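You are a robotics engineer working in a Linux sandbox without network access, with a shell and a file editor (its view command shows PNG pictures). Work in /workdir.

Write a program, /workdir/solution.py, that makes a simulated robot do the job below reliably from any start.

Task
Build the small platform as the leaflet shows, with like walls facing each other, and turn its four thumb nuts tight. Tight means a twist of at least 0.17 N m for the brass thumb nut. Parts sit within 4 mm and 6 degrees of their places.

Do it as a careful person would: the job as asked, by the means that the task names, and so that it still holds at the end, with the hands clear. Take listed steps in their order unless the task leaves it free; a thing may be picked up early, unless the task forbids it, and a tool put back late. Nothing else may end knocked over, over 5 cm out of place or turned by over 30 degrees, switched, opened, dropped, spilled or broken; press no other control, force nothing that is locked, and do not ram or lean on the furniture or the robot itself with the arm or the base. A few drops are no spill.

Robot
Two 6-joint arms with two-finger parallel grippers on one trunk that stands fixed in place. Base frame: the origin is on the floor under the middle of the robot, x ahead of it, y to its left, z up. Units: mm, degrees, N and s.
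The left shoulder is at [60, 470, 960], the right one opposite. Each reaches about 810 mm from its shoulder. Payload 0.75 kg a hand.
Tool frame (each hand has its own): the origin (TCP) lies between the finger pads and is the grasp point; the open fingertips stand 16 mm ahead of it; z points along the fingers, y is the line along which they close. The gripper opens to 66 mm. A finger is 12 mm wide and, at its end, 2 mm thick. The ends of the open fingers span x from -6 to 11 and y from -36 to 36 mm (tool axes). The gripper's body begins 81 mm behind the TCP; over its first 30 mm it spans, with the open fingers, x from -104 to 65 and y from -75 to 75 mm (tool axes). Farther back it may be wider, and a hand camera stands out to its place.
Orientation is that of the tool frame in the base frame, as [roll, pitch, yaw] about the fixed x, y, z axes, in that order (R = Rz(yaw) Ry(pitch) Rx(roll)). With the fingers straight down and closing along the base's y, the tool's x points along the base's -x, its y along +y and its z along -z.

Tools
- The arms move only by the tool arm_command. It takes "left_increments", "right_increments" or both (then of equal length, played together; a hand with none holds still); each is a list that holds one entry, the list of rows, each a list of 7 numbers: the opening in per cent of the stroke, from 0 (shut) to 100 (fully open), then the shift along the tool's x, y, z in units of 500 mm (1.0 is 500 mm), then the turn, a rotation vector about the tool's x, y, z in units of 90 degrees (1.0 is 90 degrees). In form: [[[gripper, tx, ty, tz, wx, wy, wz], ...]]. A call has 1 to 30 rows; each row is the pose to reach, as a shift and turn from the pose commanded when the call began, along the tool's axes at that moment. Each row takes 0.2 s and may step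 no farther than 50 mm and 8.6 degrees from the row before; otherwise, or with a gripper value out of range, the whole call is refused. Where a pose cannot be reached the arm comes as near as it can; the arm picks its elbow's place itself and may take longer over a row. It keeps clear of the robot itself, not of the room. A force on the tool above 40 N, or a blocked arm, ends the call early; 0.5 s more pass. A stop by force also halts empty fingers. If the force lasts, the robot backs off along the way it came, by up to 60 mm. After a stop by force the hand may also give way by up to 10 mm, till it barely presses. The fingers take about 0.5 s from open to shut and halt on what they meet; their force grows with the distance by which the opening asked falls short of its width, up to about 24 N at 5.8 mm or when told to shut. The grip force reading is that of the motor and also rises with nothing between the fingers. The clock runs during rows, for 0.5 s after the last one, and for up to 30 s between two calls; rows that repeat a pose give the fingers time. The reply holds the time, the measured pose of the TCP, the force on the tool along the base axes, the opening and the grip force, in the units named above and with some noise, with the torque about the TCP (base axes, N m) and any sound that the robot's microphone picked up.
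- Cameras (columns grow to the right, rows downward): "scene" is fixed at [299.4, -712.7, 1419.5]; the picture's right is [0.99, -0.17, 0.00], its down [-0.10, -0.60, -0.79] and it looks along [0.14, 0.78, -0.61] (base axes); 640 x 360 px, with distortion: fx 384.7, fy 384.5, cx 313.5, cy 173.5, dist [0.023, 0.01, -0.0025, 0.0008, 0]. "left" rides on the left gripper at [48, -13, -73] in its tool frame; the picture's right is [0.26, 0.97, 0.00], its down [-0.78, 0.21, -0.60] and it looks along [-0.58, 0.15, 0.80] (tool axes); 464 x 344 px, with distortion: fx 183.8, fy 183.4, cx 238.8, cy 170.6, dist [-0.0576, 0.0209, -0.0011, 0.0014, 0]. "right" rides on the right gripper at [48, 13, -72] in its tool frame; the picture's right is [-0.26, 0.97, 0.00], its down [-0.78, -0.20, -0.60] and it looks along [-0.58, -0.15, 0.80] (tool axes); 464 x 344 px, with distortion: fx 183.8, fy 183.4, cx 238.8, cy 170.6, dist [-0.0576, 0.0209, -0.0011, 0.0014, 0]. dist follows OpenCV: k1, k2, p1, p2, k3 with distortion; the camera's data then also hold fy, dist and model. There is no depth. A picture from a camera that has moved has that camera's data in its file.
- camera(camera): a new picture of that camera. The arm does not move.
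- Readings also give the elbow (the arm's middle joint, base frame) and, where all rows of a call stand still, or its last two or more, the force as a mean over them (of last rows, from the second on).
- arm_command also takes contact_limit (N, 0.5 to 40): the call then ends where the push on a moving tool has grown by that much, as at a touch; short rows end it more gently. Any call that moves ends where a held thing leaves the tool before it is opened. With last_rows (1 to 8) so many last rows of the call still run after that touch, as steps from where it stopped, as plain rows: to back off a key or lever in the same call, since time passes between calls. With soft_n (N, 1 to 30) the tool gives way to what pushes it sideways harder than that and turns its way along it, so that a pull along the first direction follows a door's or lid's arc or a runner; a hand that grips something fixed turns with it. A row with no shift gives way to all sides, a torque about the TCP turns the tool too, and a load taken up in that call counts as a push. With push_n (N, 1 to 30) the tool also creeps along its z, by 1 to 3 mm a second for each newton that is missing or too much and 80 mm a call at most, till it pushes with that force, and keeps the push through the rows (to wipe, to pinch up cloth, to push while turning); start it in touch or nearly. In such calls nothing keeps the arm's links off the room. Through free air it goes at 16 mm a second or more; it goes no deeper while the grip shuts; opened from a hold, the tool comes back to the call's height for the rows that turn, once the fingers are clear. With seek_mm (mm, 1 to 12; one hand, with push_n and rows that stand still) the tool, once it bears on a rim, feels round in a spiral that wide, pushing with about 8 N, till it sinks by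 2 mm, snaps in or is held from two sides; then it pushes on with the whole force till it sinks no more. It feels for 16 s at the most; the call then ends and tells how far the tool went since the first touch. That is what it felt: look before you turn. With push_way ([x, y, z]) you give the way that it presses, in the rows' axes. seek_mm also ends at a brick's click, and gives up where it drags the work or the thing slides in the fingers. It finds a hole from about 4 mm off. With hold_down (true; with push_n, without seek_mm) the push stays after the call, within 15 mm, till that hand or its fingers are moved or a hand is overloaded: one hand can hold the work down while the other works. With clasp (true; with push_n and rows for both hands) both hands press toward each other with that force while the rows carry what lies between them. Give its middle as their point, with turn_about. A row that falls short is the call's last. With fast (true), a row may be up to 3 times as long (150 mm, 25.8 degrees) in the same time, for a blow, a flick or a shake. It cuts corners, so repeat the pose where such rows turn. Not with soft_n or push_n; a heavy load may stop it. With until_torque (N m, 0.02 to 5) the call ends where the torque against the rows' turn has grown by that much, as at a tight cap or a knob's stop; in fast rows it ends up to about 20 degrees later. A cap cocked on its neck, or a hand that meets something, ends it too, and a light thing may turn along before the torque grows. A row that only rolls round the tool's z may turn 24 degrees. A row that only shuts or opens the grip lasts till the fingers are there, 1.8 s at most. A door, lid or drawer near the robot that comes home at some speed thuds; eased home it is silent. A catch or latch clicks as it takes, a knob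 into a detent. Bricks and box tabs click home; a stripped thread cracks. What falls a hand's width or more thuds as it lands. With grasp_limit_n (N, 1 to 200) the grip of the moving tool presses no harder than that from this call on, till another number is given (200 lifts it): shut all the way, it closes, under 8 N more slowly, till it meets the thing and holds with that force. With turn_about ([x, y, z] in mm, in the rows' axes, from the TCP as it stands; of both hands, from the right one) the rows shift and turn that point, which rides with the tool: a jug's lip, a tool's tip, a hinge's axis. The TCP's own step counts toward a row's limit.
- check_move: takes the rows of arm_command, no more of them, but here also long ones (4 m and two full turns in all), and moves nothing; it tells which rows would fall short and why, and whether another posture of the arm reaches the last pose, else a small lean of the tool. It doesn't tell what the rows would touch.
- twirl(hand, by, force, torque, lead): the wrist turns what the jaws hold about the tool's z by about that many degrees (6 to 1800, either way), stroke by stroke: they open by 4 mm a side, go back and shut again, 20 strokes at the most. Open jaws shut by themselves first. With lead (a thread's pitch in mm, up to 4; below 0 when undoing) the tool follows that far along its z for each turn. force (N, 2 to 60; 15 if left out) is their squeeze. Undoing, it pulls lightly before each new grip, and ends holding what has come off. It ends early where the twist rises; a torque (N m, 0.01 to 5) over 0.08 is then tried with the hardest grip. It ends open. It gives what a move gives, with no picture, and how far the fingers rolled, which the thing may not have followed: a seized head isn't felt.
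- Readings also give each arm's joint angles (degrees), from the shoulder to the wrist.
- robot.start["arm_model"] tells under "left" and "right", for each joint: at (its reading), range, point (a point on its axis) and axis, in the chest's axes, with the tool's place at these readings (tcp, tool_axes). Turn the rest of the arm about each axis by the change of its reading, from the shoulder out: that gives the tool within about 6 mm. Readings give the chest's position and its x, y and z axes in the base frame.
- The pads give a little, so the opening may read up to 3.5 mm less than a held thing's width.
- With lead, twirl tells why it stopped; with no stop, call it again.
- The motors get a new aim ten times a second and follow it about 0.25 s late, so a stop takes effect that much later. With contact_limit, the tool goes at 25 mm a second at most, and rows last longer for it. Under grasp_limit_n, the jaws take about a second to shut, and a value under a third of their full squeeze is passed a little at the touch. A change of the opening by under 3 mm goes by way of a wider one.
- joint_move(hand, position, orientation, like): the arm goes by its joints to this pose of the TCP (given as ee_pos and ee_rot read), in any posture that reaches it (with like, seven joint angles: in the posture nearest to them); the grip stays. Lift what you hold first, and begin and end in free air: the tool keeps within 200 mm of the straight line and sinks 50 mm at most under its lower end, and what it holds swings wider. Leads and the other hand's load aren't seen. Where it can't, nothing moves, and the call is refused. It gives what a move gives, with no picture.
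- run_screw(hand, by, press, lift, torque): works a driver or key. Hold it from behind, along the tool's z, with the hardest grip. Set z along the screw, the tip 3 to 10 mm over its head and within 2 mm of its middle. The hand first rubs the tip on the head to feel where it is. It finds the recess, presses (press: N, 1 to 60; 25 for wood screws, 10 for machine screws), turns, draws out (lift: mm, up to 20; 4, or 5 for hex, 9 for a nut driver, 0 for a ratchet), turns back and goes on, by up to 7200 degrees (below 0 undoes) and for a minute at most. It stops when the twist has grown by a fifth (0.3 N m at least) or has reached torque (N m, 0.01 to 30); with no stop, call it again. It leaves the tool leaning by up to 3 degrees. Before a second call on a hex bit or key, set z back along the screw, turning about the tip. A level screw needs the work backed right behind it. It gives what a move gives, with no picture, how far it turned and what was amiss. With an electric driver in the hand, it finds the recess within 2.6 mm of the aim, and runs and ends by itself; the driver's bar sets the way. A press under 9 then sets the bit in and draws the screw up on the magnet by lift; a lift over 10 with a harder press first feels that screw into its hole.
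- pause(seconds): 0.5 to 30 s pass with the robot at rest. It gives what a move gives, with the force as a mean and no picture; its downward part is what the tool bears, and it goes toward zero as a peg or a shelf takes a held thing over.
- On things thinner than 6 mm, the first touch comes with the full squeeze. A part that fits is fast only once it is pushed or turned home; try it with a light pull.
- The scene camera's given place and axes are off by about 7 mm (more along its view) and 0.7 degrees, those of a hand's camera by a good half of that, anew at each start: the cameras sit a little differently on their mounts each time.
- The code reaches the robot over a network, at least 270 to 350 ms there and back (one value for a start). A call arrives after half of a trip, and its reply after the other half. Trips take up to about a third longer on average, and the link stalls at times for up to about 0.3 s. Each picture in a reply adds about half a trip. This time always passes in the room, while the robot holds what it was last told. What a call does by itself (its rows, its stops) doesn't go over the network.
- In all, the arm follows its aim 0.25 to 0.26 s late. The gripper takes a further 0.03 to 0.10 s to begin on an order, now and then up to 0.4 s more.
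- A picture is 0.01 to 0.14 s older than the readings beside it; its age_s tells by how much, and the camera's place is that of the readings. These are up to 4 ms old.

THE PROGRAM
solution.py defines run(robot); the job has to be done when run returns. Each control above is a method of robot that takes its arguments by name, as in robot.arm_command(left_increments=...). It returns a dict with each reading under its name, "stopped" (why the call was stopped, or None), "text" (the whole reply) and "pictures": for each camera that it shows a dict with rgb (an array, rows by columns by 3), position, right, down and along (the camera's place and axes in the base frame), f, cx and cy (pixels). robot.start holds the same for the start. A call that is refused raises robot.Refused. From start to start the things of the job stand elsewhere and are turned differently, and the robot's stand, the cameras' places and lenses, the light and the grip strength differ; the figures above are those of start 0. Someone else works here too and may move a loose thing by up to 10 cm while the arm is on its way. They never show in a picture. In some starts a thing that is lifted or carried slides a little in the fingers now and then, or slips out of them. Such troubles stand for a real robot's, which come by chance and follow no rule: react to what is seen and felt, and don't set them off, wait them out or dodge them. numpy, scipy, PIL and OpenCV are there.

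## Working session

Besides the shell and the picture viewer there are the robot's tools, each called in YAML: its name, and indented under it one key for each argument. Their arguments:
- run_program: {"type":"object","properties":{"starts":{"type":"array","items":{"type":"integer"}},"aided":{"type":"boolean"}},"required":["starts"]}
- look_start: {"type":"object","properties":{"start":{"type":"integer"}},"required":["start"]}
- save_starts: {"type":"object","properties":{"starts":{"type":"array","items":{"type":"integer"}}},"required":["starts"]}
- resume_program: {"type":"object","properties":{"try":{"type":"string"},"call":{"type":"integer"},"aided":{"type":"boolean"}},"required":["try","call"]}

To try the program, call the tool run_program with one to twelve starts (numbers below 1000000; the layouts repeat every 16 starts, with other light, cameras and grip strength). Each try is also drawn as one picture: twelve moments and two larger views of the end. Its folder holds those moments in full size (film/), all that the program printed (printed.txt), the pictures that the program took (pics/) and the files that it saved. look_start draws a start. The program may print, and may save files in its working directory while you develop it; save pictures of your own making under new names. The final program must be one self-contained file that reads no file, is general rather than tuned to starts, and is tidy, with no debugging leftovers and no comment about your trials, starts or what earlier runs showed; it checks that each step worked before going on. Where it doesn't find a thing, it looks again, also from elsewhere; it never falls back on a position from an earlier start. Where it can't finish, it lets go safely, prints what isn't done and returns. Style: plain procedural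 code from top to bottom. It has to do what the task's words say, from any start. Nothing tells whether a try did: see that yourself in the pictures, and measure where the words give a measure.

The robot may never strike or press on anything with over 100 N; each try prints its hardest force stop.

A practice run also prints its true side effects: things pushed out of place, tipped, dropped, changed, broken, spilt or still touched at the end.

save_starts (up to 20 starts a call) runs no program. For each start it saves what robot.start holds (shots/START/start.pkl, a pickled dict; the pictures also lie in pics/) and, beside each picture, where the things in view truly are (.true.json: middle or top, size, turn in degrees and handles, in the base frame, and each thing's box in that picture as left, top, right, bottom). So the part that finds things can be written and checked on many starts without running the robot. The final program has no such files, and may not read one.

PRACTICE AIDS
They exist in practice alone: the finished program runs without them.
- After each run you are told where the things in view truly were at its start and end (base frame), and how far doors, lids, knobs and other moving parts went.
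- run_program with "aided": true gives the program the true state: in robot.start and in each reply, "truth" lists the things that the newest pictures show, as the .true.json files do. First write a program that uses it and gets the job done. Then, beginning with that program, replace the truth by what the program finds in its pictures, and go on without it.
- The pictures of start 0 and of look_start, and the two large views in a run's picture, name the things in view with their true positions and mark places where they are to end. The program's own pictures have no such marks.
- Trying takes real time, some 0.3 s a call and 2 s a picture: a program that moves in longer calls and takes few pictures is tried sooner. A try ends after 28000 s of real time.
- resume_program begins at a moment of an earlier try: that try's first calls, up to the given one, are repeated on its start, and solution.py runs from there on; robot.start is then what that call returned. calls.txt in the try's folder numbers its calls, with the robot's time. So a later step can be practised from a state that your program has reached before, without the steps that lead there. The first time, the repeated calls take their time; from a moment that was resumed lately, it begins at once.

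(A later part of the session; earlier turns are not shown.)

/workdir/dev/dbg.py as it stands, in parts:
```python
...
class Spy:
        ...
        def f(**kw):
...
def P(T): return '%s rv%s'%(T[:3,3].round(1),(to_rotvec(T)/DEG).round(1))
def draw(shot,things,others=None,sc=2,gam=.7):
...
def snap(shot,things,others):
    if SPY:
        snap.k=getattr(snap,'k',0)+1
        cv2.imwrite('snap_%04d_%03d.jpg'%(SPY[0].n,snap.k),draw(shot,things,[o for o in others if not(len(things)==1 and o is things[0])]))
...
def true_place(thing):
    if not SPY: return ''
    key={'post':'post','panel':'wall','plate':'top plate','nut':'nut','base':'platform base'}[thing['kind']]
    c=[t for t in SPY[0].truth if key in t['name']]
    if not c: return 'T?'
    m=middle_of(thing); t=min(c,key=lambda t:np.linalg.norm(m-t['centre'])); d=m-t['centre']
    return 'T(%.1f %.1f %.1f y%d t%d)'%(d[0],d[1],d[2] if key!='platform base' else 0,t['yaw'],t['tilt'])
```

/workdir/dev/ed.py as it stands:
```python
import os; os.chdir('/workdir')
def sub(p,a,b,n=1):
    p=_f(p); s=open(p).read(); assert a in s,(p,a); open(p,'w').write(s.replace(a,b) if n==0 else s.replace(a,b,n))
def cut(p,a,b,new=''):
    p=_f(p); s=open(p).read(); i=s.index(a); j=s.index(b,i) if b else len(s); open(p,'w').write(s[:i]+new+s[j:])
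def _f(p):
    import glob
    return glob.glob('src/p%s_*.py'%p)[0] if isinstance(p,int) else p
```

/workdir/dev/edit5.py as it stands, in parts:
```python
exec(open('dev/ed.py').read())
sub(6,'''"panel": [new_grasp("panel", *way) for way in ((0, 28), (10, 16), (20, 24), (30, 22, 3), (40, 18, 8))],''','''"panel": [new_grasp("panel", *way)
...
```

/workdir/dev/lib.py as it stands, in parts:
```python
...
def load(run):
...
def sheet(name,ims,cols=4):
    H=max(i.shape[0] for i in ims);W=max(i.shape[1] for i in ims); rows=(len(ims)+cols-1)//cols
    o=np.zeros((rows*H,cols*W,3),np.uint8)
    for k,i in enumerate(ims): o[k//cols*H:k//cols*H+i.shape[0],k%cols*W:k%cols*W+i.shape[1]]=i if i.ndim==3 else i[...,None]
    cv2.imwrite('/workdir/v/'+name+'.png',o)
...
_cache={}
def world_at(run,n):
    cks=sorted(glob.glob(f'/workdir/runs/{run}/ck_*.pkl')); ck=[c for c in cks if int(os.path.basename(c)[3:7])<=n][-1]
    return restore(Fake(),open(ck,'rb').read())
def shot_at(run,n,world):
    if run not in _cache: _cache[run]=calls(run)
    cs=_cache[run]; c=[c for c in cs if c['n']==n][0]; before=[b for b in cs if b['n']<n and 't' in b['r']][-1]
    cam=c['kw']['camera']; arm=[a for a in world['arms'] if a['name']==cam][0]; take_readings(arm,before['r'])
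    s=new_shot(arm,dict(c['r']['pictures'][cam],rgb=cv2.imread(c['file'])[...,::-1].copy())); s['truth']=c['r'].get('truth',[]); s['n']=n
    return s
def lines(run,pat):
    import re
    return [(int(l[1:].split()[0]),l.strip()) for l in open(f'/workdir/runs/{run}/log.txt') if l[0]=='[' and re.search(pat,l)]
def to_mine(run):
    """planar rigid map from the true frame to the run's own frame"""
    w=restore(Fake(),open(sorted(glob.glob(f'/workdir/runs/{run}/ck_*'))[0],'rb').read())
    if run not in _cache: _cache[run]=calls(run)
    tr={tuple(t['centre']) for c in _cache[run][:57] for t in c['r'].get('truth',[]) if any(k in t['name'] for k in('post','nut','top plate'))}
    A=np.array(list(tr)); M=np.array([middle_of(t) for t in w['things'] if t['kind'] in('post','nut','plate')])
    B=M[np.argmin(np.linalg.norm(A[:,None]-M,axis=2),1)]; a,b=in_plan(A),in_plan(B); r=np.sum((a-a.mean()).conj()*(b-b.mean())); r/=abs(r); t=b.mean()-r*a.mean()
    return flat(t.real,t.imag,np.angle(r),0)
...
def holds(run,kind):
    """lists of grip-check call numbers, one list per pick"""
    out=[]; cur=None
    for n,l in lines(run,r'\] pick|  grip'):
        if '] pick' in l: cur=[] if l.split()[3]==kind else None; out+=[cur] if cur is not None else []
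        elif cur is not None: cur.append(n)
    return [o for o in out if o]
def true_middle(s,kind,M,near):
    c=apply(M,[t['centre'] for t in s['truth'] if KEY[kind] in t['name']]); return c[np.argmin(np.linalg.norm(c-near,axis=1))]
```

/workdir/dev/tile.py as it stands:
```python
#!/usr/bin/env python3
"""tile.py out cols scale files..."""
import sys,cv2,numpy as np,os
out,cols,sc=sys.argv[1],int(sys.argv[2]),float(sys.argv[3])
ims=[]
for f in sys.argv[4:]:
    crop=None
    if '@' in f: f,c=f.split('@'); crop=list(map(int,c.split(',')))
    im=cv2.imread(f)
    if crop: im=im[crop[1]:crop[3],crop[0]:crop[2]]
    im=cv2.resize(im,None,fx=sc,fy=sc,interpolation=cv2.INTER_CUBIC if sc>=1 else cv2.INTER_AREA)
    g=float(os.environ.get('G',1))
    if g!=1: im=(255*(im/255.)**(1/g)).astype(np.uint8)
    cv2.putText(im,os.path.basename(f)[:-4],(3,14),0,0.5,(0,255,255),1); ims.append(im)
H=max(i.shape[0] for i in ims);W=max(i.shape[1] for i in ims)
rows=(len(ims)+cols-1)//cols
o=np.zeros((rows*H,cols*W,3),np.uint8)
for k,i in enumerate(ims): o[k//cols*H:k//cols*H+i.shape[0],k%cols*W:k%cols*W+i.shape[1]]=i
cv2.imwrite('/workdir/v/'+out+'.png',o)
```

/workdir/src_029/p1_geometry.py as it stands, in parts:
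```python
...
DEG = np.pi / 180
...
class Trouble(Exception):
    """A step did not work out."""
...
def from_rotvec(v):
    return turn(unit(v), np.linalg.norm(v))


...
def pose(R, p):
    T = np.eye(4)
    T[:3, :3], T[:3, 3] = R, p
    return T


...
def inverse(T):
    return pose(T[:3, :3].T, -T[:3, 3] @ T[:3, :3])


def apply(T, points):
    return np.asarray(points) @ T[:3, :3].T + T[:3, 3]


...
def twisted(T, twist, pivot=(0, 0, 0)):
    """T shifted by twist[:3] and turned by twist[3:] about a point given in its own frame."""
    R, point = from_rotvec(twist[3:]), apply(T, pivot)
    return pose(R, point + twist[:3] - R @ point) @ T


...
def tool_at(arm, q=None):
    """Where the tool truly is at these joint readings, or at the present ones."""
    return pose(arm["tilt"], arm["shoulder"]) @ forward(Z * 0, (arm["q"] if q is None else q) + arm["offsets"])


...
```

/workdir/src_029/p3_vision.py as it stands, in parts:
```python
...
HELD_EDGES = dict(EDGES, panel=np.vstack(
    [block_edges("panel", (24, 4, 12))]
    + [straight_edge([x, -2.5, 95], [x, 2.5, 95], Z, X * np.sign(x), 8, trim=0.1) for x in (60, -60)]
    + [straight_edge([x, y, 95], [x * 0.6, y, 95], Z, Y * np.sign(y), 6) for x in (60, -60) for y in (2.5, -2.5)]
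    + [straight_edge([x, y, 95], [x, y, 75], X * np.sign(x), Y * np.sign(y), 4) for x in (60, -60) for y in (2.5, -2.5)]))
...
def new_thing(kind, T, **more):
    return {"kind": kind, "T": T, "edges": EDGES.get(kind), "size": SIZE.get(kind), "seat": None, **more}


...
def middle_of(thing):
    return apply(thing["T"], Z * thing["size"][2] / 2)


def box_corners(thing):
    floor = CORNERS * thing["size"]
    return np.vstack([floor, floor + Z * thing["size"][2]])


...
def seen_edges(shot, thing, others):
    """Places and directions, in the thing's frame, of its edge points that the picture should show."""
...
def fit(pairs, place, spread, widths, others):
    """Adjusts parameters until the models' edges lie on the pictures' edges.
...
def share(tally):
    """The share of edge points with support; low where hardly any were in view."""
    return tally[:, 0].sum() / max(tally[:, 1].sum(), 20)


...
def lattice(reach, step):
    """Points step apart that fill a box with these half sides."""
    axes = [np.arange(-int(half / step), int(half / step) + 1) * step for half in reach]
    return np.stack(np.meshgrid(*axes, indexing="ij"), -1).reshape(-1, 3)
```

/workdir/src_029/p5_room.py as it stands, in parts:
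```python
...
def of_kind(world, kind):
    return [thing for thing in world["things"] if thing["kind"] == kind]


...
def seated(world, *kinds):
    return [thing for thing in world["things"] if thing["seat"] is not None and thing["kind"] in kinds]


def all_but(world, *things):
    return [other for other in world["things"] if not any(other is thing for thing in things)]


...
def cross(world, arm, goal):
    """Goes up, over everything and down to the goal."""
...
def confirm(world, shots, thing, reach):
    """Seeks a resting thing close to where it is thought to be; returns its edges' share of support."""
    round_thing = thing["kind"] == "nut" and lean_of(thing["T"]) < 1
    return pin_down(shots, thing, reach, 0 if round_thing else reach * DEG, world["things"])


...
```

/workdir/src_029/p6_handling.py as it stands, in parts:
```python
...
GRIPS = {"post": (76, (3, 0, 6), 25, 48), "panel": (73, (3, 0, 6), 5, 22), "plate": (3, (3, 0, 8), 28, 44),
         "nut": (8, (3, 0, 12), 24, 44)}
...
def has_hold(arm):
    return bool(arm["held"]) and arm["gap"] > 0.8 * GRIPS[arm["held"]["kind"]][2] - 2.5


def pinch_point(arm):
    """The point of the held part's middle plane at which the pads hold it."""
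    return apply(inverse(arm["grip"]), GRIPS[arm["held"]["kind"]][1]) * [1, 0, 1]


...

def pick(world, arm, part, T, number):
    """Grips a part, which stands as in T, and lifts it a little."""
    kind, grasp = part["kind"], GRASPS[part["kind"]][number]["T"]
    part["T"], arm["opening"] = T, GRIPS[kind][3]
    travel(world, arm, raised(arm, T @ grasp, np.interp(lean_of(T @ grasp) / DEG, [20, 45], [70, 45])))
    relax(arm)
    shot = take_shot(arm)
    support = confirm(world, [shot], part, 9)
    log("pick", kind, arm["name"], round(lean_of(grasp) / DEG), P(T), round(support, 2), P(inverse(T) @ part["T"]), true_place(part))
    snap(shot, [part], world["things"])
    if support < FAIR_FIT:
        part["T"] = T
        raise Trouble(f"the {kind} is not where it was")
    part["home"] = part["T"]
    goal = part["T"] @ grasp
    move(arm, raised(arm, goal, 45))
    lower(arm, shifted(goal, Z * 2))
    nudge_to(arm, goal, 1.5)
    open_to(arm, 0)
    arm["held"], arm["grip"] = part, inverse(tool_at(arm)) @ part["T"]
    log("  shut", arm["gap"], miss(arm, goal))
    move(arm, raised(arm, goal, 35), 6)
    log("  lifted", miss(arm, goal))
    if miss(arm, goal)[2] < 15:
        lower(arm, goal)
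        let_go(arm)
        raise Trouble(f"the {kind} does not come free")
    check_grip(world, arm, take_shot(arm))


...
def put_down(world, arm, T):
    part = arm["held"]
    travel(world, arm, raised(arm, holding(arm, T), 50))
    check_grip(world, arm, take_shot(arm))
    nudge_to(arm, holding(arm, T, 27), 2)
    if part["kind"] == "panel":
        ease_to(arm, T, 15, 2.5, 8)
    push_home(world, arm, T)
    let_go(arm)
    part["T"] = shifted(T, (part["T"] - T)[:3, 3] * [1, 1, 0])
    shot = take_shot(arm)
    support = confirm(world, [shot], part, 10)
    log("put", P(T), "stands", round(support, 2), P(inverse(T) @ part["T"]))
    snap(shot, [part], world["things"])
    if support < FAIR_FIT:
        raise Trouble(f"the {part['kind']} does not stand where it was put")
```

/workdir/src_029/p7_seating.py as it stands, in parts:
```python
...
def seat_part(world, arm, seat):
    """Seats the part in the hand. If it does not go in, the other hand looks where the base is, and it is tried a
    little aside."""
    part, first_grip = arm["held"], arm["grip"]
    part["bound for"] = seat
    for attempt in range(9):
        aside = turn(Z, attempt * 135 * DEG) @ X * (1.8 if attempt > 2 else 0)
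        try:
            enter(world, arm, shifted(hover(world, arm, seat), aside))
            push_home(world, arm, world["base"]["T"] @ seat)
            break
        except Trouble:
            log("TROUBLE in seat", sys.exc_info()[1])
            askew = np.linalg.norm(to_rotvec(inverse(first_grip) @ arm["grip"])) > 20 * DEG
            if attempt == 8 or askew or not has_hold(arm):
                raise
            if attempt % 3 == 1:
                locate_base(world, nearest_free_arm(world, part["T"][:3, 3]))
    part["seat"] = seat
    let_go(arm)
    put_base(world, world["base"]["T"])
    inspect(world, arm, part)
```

```bash
cd /workdir && python3 - <<'E'
exec(open('dev/ed.py').read())
cut(6,'def pinch_point','def pick','''def pinch_point(part, grip):
    """The point of a held part's middle plane at which the pads hold it."""
    return apply(inverse(grip), GRIPS[part["kind"]][1]) * [1, 0, 1]


def fit_grip(shots, part, others, grip, widths):
    """Fits the held part's pose near this grip, once squared to the pads; returns the support and the grip found."""
    point = pinch_point(part, grip)
    grip = twisted(grip, np.r_[-apply(grip, point) * Y, np.cross(grip[:3, 1], Y) * np.sign(grip[1, 1])], point)
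    pairs = [(shot, dict(part)) for shot in shots]

    def place(twist):
        for shot, copy in pairs:
            copy["T"] = shot["fingers"]["T"] @ twisted(grip, twist, point)

    tally = fit(pairs, place, np.array([2, 0.4, 2, 0.7 * DEG, 3 * DEG, 0.7 * DEG]), widths, others)
    return share(tally), inverse(shots[0]["fingers"]["T"]) @ pairs[0][1]["T"]


def check_grip(world, arm, *shots):
    """Measures how the part sits in the fingers, seeking wider if it has slid or turned there. In doubt it is taken
    to have moved the least."""
    kind, tool, others = arm["held"]["kind"], tool_at(arm), seated(world, "post")
    if not has_hold(arm):
        raise Trouble(f"the {kind} is not in the fingers")
    part = dict(arm["held"], edges=HELD_EDGES[kind])
    if len(seen_edges(shots[-1], part, others)[0]) < 0.6 * len(seen_edges(shots[-1], part, [])[0]):
        return

    def merit(result):
        moved = [apply(result[1] - arm[known], box_corners(part)) for known in ("grip", "first grip")]
        return result[0] - 0.02 * np.sqrt(np.linalg.norm(moved, axis=2).mean(1).min())

    results = [fit_grip(shots, part, others, arm["grip"], (3, 2, 1.2, 0.8))]
    trace = [round(results[0][0], 2)]
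    for enough, known, slips in ((0.88, arm["grip"], lattice((3, 3, 3), 3)),
                                 (0.76, arm["first grip"], lattice((4, 16, 16), 4) * [1, 1, 2] + Y * 12)):
        if max(results, key=merit)[0] < enough:
            guesses = [twisted(known, np.r_[X * aside - tool[2, :3] * down, Y * angle * DEG], pinch_point(part, known))
                       for aside, down, angle in slips]
            rough = sorted((fit_grip(shots, part, others, guess, (4, 2.5, 1.2)) for guess in guesses), key=merit)
            results += [fit_grip(shots, part, others, near, (2, 1.2, 0.8)) for _, near in rough[-4:]]
            trace.append(round(max(results, key=merit)[0], 2))
    support, grip = max(results, key=merit)
    log("  grip", *trace, P(inverse(arm["grip"]) @ grip), "gap", arm["gap"], true_place(dict(part, T=tool @ grip)))
    arm["grip"], arm["held"]["T"] = grip, tool @ grip
    snap(shots[-1], [dict(part, T=tool @ grip)], others)
    if support < 0.4:
        raise Trouble(f"the {kind} is not in the fingers as it should be")


''')
sub(6,'''    arm["held"], arm["grip"] = part, inverse(tool_at(arm)) @ part["T"]
''','''    arm["held"] = part
    arm["grip"] = arm["first grip"] = inverse(tool_at(arm)) @ part["T"]
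''')
sub(7,'''    part, first_grip = arm["held"], arm["grip"]
''','''    part = arm["held"]
''')
sub(7,'inverse(first_grip)','inverse(arm["first grip"])')
E
cat > dev/h13.py <<'E'
exec(open('/workdir/dev/lib.py').read())
log=lambda *a:None
H=[h for h in pickle.load(open('/workdir/dev/holds.pkl','rb')) if h['kind']==sys.argv[1] and len(h['ns'])>1][int(sys.argv[2])::int(sys.argv[3])]
for h in H:
    rng=np.random.default_rng(h['n'])
    w=world_at(h['run'],h['n']); res=[]; shots=[shot_at(h['run'],n,w) for n in h['ns'][:2]]; arm=shots[0]['arm']; w['things']=[]; tool=tool_at(arm); _cache.clear()
    def go(g,ss):
        arm['held']=new_thing(h['kind'],tool@g); arm['grip']=arm['first grip']=g
        with suppress(Trouble): check_grip(w,arm,*ss)
        return arm['grip']
    g0=go(h['grip'],shots); C=box_corners(arm['held'])[:4]; far=lambda g:np.linalg.norm(apply(g,C)-apply(g0,C),axis=1).max()
    m=middle_of(arm['held']); err=m-true_middle(shots[1],h['kind'],h['M'],m)
    d,a=rng.uniform(6,20)*(0.4 if h['kind'] in('nut','plate') else 1),rng.normal()*6
    g=twisted(g0,np.r_[tool[2,:3]*d,Y*a*DEG],pinch_point(arm['held'],g0))
    print(h['run'][-2:],h['n'],h['colour'],'err %.1f'%np.linalg.norm(err),'| %.0f %.0f |'%(far(go(h['grip'],shots[:1])),far(go(h['grip'],shots[1:]))),'slid',*['%.0f'%far(go(g,ss)) for ss in (shots[:1],shots[1:],shots)],flush=True); arm['held']=None
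E
(timeout 560 python3 dev/h13.py panel 0 2 > /tmp/a.txt 2>&1 & timeout 560 python3 dev/h13.py panel 1 2 > /tmp/b.txt 2>&1; wait); cat /tmp/a.txt /tmp/b.txt | sort -k3,3 -k1,1n | paste - - -
```

```text
32 407 black err 1.1 | 0 1 | slid 0 6 0	32 441 black err 0.6 | 0 0 | slid 3 4 2	33 318 black err 3.8 | 1 8 | slid 1 10 0
33 350 black err 1.1 | 0 0 | slid 0 1 1	36 422 black err 5.5 | 2 3 | slid 15 14 3	36 460 black err 7.0 | 4 3 | slid 5 15 15
38 375 black err 1.9 | 1 0 | slid 8 1 1	38 416 black err 2.7 | 1 1 | slid 2 1 1	39 371 black err 0.7 | 0 0 | slid 2 1 1
39 405 black err 0.4 | 0 0 | slid 0 0 0	40 369 black err 1.2 | 0 0 | slid 14 14 11	40 402 black err 1.3 | 0 0 | slid 10 1 9
42 336 black err 1.3 | 0 4 | slid 0 4 0	42 367 black err 2.0 | 0 3 | slid 1 4 3	43 282 black err 0.7 | 0 1 | slid 4 10 7
43 324 black err 0.7 | 1 0 | slid 1 2 2	44 367 black err 0.7 | 1 0 | slid 8 2 1	44 400 black err 0.8 | 0 0 | slid 1 1 1
45 361 black err 2.0 | 2 0 | slid 3 1 1	45 393 black err 1.4 | 2 2 | slid 8 11 11	46 386 black err 0.5 | 0 1 | slid 5 1 1
46 419 black err 1.3 | 1 1 | slid 1 2 1	47 331 black err 1.1 | 0 0 | slid 0 3 0	47 367 black err 5.8 | 0 1 | slid 3 7 5
47 444 black err 1.8 | 0 0 | slid 0 0 0	48 465 black err 1.0 | 1 2 | slid 2 3 1	48 498 black err 5.3 | 1 0 | slid 2 2 1
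32 338 white err 1.0 | 0 0 | slid 1 0 0	32 371 white err 0.2 | 2 1 | slid 2 15 4	33 251 white err 4.0 | 2 10 | slid 2 10 1
33 283 white err 1.2 | 0 0 | slid 1 1 0	36 355 white err 1.1 | 1 0 | slid 2 1 1	36 389 white err 0.8 | 2 1 | slid 1 0 0
38 291 white err 1.6 | 0 1 | slid 1 0 0	38 324 white err 5.2 | 0 0 | slid 1 1 1	39 306 white err 2.1 | 0 1 | slid 0 0 0
39 338 white err 2.7 | 0 2 | slid 2 2 1	40 297 white err 1.5 | 0 0 | slid 2 0 1	40 331 white err 0.8 | 2 2 | slid 14 15 14
42 274 white err 1.5 | 0 0 | slid 0 0 0	42 305 white err 1.8 | 0 0 | slid 0 0 0	43 216 white err 2.5 | 0 2 | slid 4 0 3
43 249 white err 1.5 | 0 2 | slid 0 2 1	44 290 white err 2.5 | 2 0 | slid 3 3 2	44 323 white err 1.1 | 1 0 | slid 0 0 1
45 286 white err 1.3 | 0 1 | slid 1 0 0	45 322 white err 2.5 | 0 0 | slid 8 8 9	46 321 white err 0.8 | 1 0 | slid 1 1 1
46 353 white err 1.6 | 1 1 | slid 1 0 0	47 263 white err 1.6 | 0 0 | slid 0 0 0	47 295 white err 1.6 | 0 0 | slid 1 0 0
48 380 white err 2.1 | 0 1 | slid 2 2 1	48 413 white err 2.0 | 1 0 | slid 9 3 7	
```

```bash
cd /workdir && cat > dev/h14.py <<'E'
exec(open('/workdir/dev/lib.py').read())
H={(h['run'][-2:],h['n']):h for h in pickle.load(open('/workdir/dev/holds.pkl','rb'))}
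ims=[]
for k in sys.argv[1:]:
    h=H[k.split('/')[0],int(k.split('/')[1])]; rng=np.random.default_rng(h['n'])
    w=world_at(h['run'],h['n']); res=[]; shots=[shot_at(h['run'],n,w) for n in h['ns'][:2]]; arm=shots[0]['arm']; w['things']=[]; tool=tool_at(arm); _cache.clear()
    def show(g): ims.append(draw(shots[1],[dict(arm['held'],T=tool@g,edges=HELD_EDGES[h['kind']])],[],2.5,.55)[:400,540:800])
    def go(g,ss):
        arm['held']=new_thing(h['kind'],tool@g); arm['grip']=arm['first grip']=g
        with suppress(Trouble): check_grip(w,arm,*ss)
        return arm['grip']
    g0=go(h['grip'],shots); show(h['grip']); show(g0)
    d,a=rng.uniform(6,20),rng.normal()*6; print(d,a)
    show(go(twisted(g0,np.r_[tool[2,:3]*d,Y*a*DEG],pinch_point(arm['held'],g0)),shots))
sheet('t',ims,6)
E
python3 dev/h14.py 36/460 47/367 40/369 40/331
```

```text
  grip 0.56 0.7 0.87 [2.4 0.8 1.8] rv[ 0.7 -7.1 -1.5] gap 4.2 
6.2535087091221815 4.894958170205353
  grip 0.67 0.9 [-4.5  0.5 -7.8] rv[0.1 1.8 1.2] gap 4.2 
  grip 0.68 0.77 [-4.4 -0.7 -3.3] rv[-0.  -1.2 -0.3] gap 4.1 
11.233890987548236 3.9470003210748064
  grip 0.4 0.77 [ 0.9  2.  -8.7] rv[ 1.2 -2.6  0.2] gap 4.1 
  grip 0.94 [ 0.8 -0.6 -0.6] rv[ 0.1 -0.7 -0.2] gap 4.2 
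17.175354244827716 0.1841188894664957
  grip 0.67 0.77 [ 1.9  1.7 -9.2] rv[ 1.1 -2.4  1. ] gap 4.2 
  grip 0.82 0.82 [ 0. -0. -1.] rv[-0.1  1.1 -0.3] gap 3.7 
10.75984801804414 6.507862149213118
  grip 0.71 0.8 [ 5.7 -0.   3.1] rv[-0.6 -3.6  0.6] gap 3.7 
```

View /workdir/v/t.png

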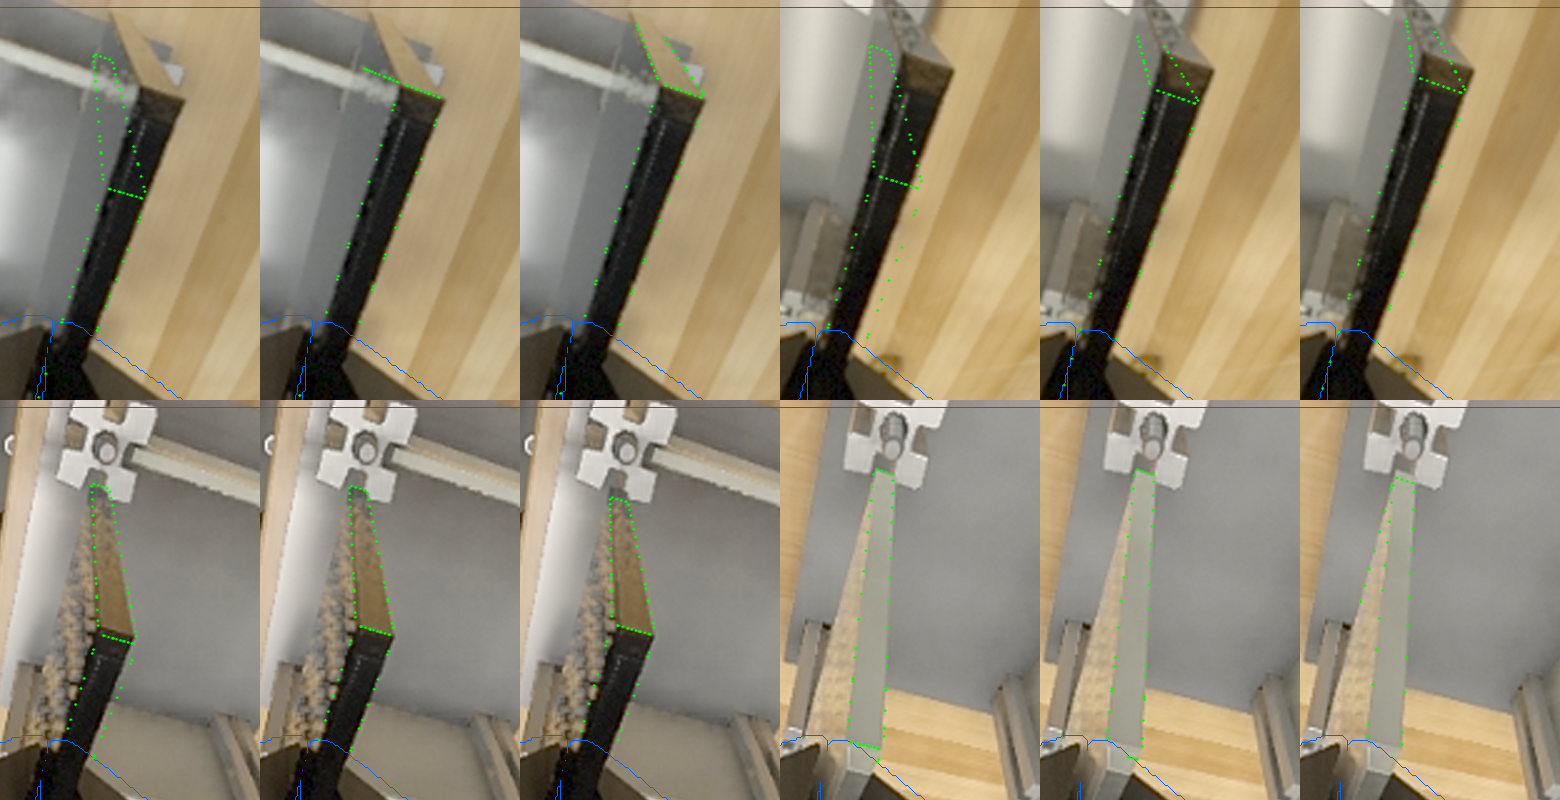

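```bash
cd /workdir && grep -E "pick panel|locate" runs/029_start36/log.txt | sed -n 5,14p | sed 's/  */ /g' | cut -c1-150;  grep -E "pick panel" runs/029_start47/log.txt | sed 's/  */ /g' | cut -c1-150; python3 - <<'E'
exec(open('dev/ed.py').read())
sub(6,'''    return share(tally), inverse(shots[0]''','''    unseen = np.maximum(part["expected"] - tally[:, 1:], 0)
    return share(tally + unseen * [0.45, 1]), inverse(shots[0]''')
sub(6,'''    if len(seen_edges(shots[-1], part, others)[0]) < 0.6''','''    part["expected"] = len(seen_edges(shots[-1], part, others)[0])
    if part["expected"] < 0.6''')
sub(6,'(0.76, arm["first grip"]','(0.8, arm["first grip"]')
E
cp /tmp/a.txt /tmp/a0.txt; cp /tmp/b.txt /tmp/b0.txt
(timeout 560 python3 dev/h13.py panel 0 2 > /tmp/a.txt 2>&1 & timeout 560 python3 dev/h13.py panel 1 2 > /tmp/b.txt 2>&1; wait); cat /tmp/a.txt /tmp/b.txt | sort -k3,3 -k1,1n | awk '$5>3||$7>3||$8>3||$11>4||$12>4||$13>4' | paste - - -; cat /tmp/a.txt /tmp/b.txt | wc -l; G=0.8 python3 dev/tile.py t 3 1.5 runs/029_start36/snap_045[67]_*.jpg@330,0,670,340 runs/029_start47/snap_036[34]_*.jpg@330,0,670,340 runs/029_start47/snap_0440_*.jpg@330,0,670,340
```

```text
[304 725s] locate right 3 0.87 [368.3 10.8 740. ] rv[ 0. 0. 86.3] moved [ 0.9 -0.4 0. ] rv[0. 0. 0.4] T(-4.7 -0.2 0.0 y86 t0)
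[346 817s] locate right 3 0.85 [368.7 10.6 740. ] rv[ 0. 0. 86.2] moved [-0.2 -0.4 0. ] rv[ 0. 0. -0.1] T(-4.3 0.6 0.0 y86 t0)
[350 832s] pick panel left 10 [532. 245.6 748. ] rv[ 0. 0. -13.9] 0.85 [-0.2 -0.3 0. ] rv[0. 0. 0.1] T(-4.3 -0.7 0.5 y-14 t0)
[381 898s] locate left 3 0.81 [368.9 10.4 740. ] rv[ 0. 0. 86.2] moved [-0.1 -0. 0. ] rv[ 0. 0. -0.1] T(-4.1 0.4 0.0 y86 t0)
[384 905s] pick panel left 20 [551.2 323.2 748. ] rv[ 0. 0. -13.9] 0.8 [-1. -0.6 0. ] rv[0. 0. 0.2] T(-4.9 -1.1 0.5 y-14 t0)
[414 969s] locate left 3 0.78 [368.8 10.2 740. ] rv[ 0. 0. 86.1] moved [-0.3 -0.3 0. ] rv[0. 0. 0.] T(-4.2 -0.8 0.0 y86 t0)
[417 977s] pick panel left 10 [541.6 284.4 748. ] rv[ 0. 0. -13.9] 0.78 [ 8.8 -0.3 0. ] rv[0. 0. 0.2] T(5.0 -3.0 0.5 y-14 t0)
[452 1051s] locate left 3 0.77 [368.7 10.1 740. ] rv[ 0. 0. 86.1] moved [-0.9 -0.1 0. ] rv[0. 0. 0.3] T(-4.3 -0.9 0.0 y86 t0)
[455 1058s] pick panel left 10 [522.3 206.7 748. ] rv[ 0. 0. -13.9] 0.76 [ 9.9 -0.6 0. ] rv[0. 0. 0.2] T(5.8 -3.2 0.5 y-14 t0)
[500 1157s] locate left 3 0.76 [368.8 10.1 740. ] rv[ 0. 0. 86.2] moved [ 0. -0.5 0. ] rv[ 0. 0. -0.2] T(-4.2 -0.9 0.0 y86 t0)
[259 580s] pick panel left 10 [560. 305.2 748. ] rv[ 0. 0. -11.5] 0.82 [-0.2 1. 0. ] rv[0. 0. 0.4] T(-6.0 3.2 0.5 y-11 t0)
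[291 648s] pick panel left 20 [575.9 383.6 748. ] rv[ 0. 0. -11.5] 0.85 [-1.6 0.8 0. ] rv[0. 0. 0.2] T(-7.5 3.6 0.5 y-11 t0)
[327 722s] pick panel left 10 [567.9 344.4 748. ] rv[ 0. 0. -11.5] 0.81 [-0.6 0.7 0. ] rv[0. 0. 0.2] T(-6.5 3.1 0.5 y-11 t0)
[360 793s] pick panel left 10 [552. 266. 748.] rv[ 0. 0. -11.5] 0.73 [9.9 1.2 0. ] rv[0. 0. 0.5] T(4.0 2.2 0.5 y-11 t0)
[440 960s] pick panel left 10 [544.2 269. 748. ] rv[ 0. 0. -11.2] 0.79 [-0.3 0.1 0. ] rv[0. 0. 0.1] T(-5.1 3.2 0.5 y-12 t0)
32 407 black err 1.1 | 0 1 | slid 0 6 0	33 318 black err 3.8 | 1 8 | slid 1 10 0	36 422 black err 5.5 | 1 2 | slid 0 14 3
36 460 black err 6.9 | 1 5 | slid 6 14 14	38 375 black err 2.1 | 0 1 | slid 8 1 0	40 369 black err 1.2 | 0 0 | slid 1 5 1
40 402 black err 1.3 | 0 0 | slid 10 1 2	42 336 black err 1.3 | 0 4 | slid 0 4 0	43 282 black err 1.1 | 1 0 | slid 2 10 6
44 367 black err 0.8 | 1 1 | slid 8 2 1	45 393 black err 1.4 | 2 1 | slid 8 9 11	46 386 black err 0.9 | 1 0 | slid 6 0 2
47 367 black err 3.6 | 2 0 | slid 2 4 2	48 498 black err 5.3 | 1 0 | slid 2 2 1	32 371 white err 1.9 | 1 4 | slid 1 16 4
33 251 white err 4.0 | 2 9 | slid 2 10 1	38 324 white err 5.2 | 0 0 | slid 1 1 1	40 331 white err 0.6 | 2 2 | slid 16 11 1
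43 216 white err 4.6 | 3 1 | slid 0 1 1	44 290 white err 4.8 | 5 1 | slid 5 2 1	45 322 white err 2.9 | 1 5 | slid 9 8 9
48 413 white err 1.9 | 1 0 | slid 9 3 4		
53[ WARN:0@0.006] global loadsave.cpp:275 findDecoder imread_('runs/029_start36/snap_045[67]_*.jpg'): can't open/read file: check file path/integrity
Traceback (most recent call last):
  File "/workdir/dev/tile.py", line 10, in <module>
    if crop: im=im[crop[1]:crop[3],crop[0]:crop[2]]
                ~~^^^^^^^^^^^^^^^^^^^^^^^^^^^^^^^^^
TypeError: 'NoneType' object is not subscriptable
```

```bash
cd /workdir && cat > dev/h15.py <<'E'
exec(open('/workdir/dev/lib.py').read())
import re
def parseP(s):
    a,b=re.findall(r'\[([^\[\]]*)\]',s)[:2]; return pose(from_rotvec(np.array(b.split(),float)*DEG),np.array(a.split(),float))
ims=[]
for d in sorted(glob.glob('/workdir/runs/02[89]_start*')):
    run=d.split('/')[-1]; _cache.clear(); M=to_mine(run); out=[]
    for n,l in lines(run,r'\] pick panel'):
        ps=re.findall(r'\[[^\[\]]*\] rv\[[^\[\]]*\]',l); T=parseP(ps[0]); w=world_at(run,n); s=shot_at(run,n,w)
        part=min(of_kind(w,'panel'),key=lambda p:np.linalg.norm(p['T'][:2,3]-T[:2,3])); r=[]
        for reach in (3,9):
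            part['T']=T; sup=confirm(w,[s],part,reach); m=middle_of(part); r.append((sup,(m-true_middle(s,'panel',M,m))@T[:3,0],draw(s,[part],all_but(w,part),2.5,.55)[:480,480:740]))
        out.append(part['colour'][0]+'%.2f(%.0f)/%.2f(%.0f)'%(*r[0][:2],*r[1][:2]))
        if abs(r[0][1]-r[1][1])>4 and r[1][0]>.5: ims+=[r[0][2],r[1][2]]
    print(run[-2:],*out)
sheet('t',ims,6)
E
python3 dev/h15.py
```

```text
32 w0.88(1)/0.88(1) w0.78(-0)/0.78(-0) b0.83(0)/0.83(0) b0.81(1)/0.81(1)
33 w0.78(0)/0.78(0) w0.75(-0)/0.73(-0) b0.74(1)/0.74(1) b0.74(-0)/0.74(-0)
38 w0.74(0)/0.74(0) w0.76(-0)/0.76(-0) b0.75(-0)/0.75(-0) b0.80(-1)/0.80(-1)
43 w0.89(-0)/0.89(-0) w0.90(0)/0.90(0) b0.85(0)/0.85(0) b0.77(-0)/0.77(-0)
34 w0.82(-1)/0.82(-1) w0.42(-1)/0.43(-1) w0.25(-1)/0.40(1) w0.26(-1)/0.43(3) w0.25(-1)/0.37(0)
36 w0.85(-0)/0.85(-0) w0.80(-1)/0.80(-1) b0.81(0)/0.78(9) b0.80(1)/0.76(10)
39 w0.91(0)/0.91(0) w0.90(0)/0.90(0) b0.88(1)/0.88(1) b0.88(1)/0.88(1)
40 w0.88(1)/0.88(1) w0.92(0)/0.92(0) b0.88(0)/0.88(0) b0.90(1)/0.90(1)
42 w0.78(-1)/0.78(-1) w0.79(-1)/0.79(-1) b0.76(-1)/0.76(-1) b0.78(-1)/0.78(-1)
44 w0.86(-1)/0.86(-1) w0.88(-0)/0.88(-0) b0.85(0)/0.85(0) b0.87(-0)/0.87(-0)
45 w0.76(-0)/0.76(-0) w0.73(-0)/0.73(-0) b0.83(-0)/0.83(-0) b0.85(-0)/0.85(-0)
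46 w0.79(-0)/0.79(-0) w0.82(-1)/0.82(-1) b0.86(0)/0.86(0) b0.82(-2)/0.82(-2)
47 w0.82(-0)/0.82(-0) w0.85(-1)/0.85(-1) b0.81(-0)/0.81(-0) b0.76(-0)/0.73(10) b0.79(1)/0.79(1)
48 w0.79(1)/0.79(1) w0.80(0)/0.80(0) b0.77(1)/0.77(1) b0.78(1)/0.78(1)
```

View /workdir/v/t.png

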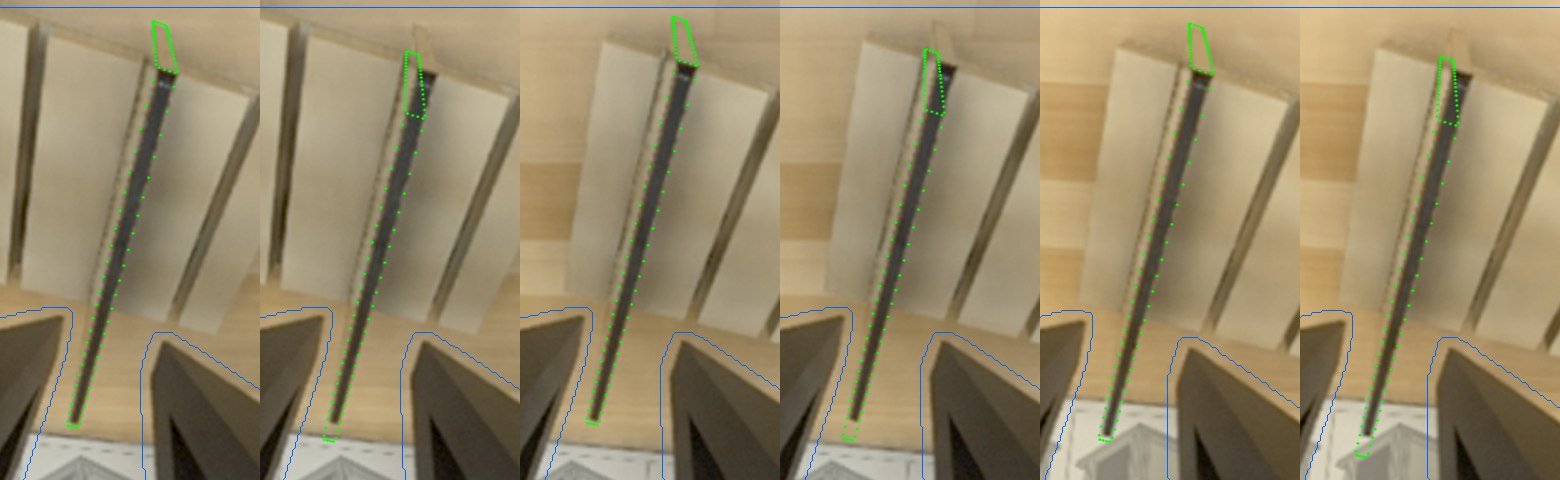

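```bash
cd /workdir && wc -l src/*.py
```

```text
  174 src/p1_geometry.py
  144 src/p2_motion.py
  348 src/p3_vision.py
  181 src/p4_finding.py
  326 src/p5_room.py
  256 src/p6_handling.py
  129 src/p7_seating.py
  256 src/p8_plan.py
  227 src/p9_job.py
 2041 total
```

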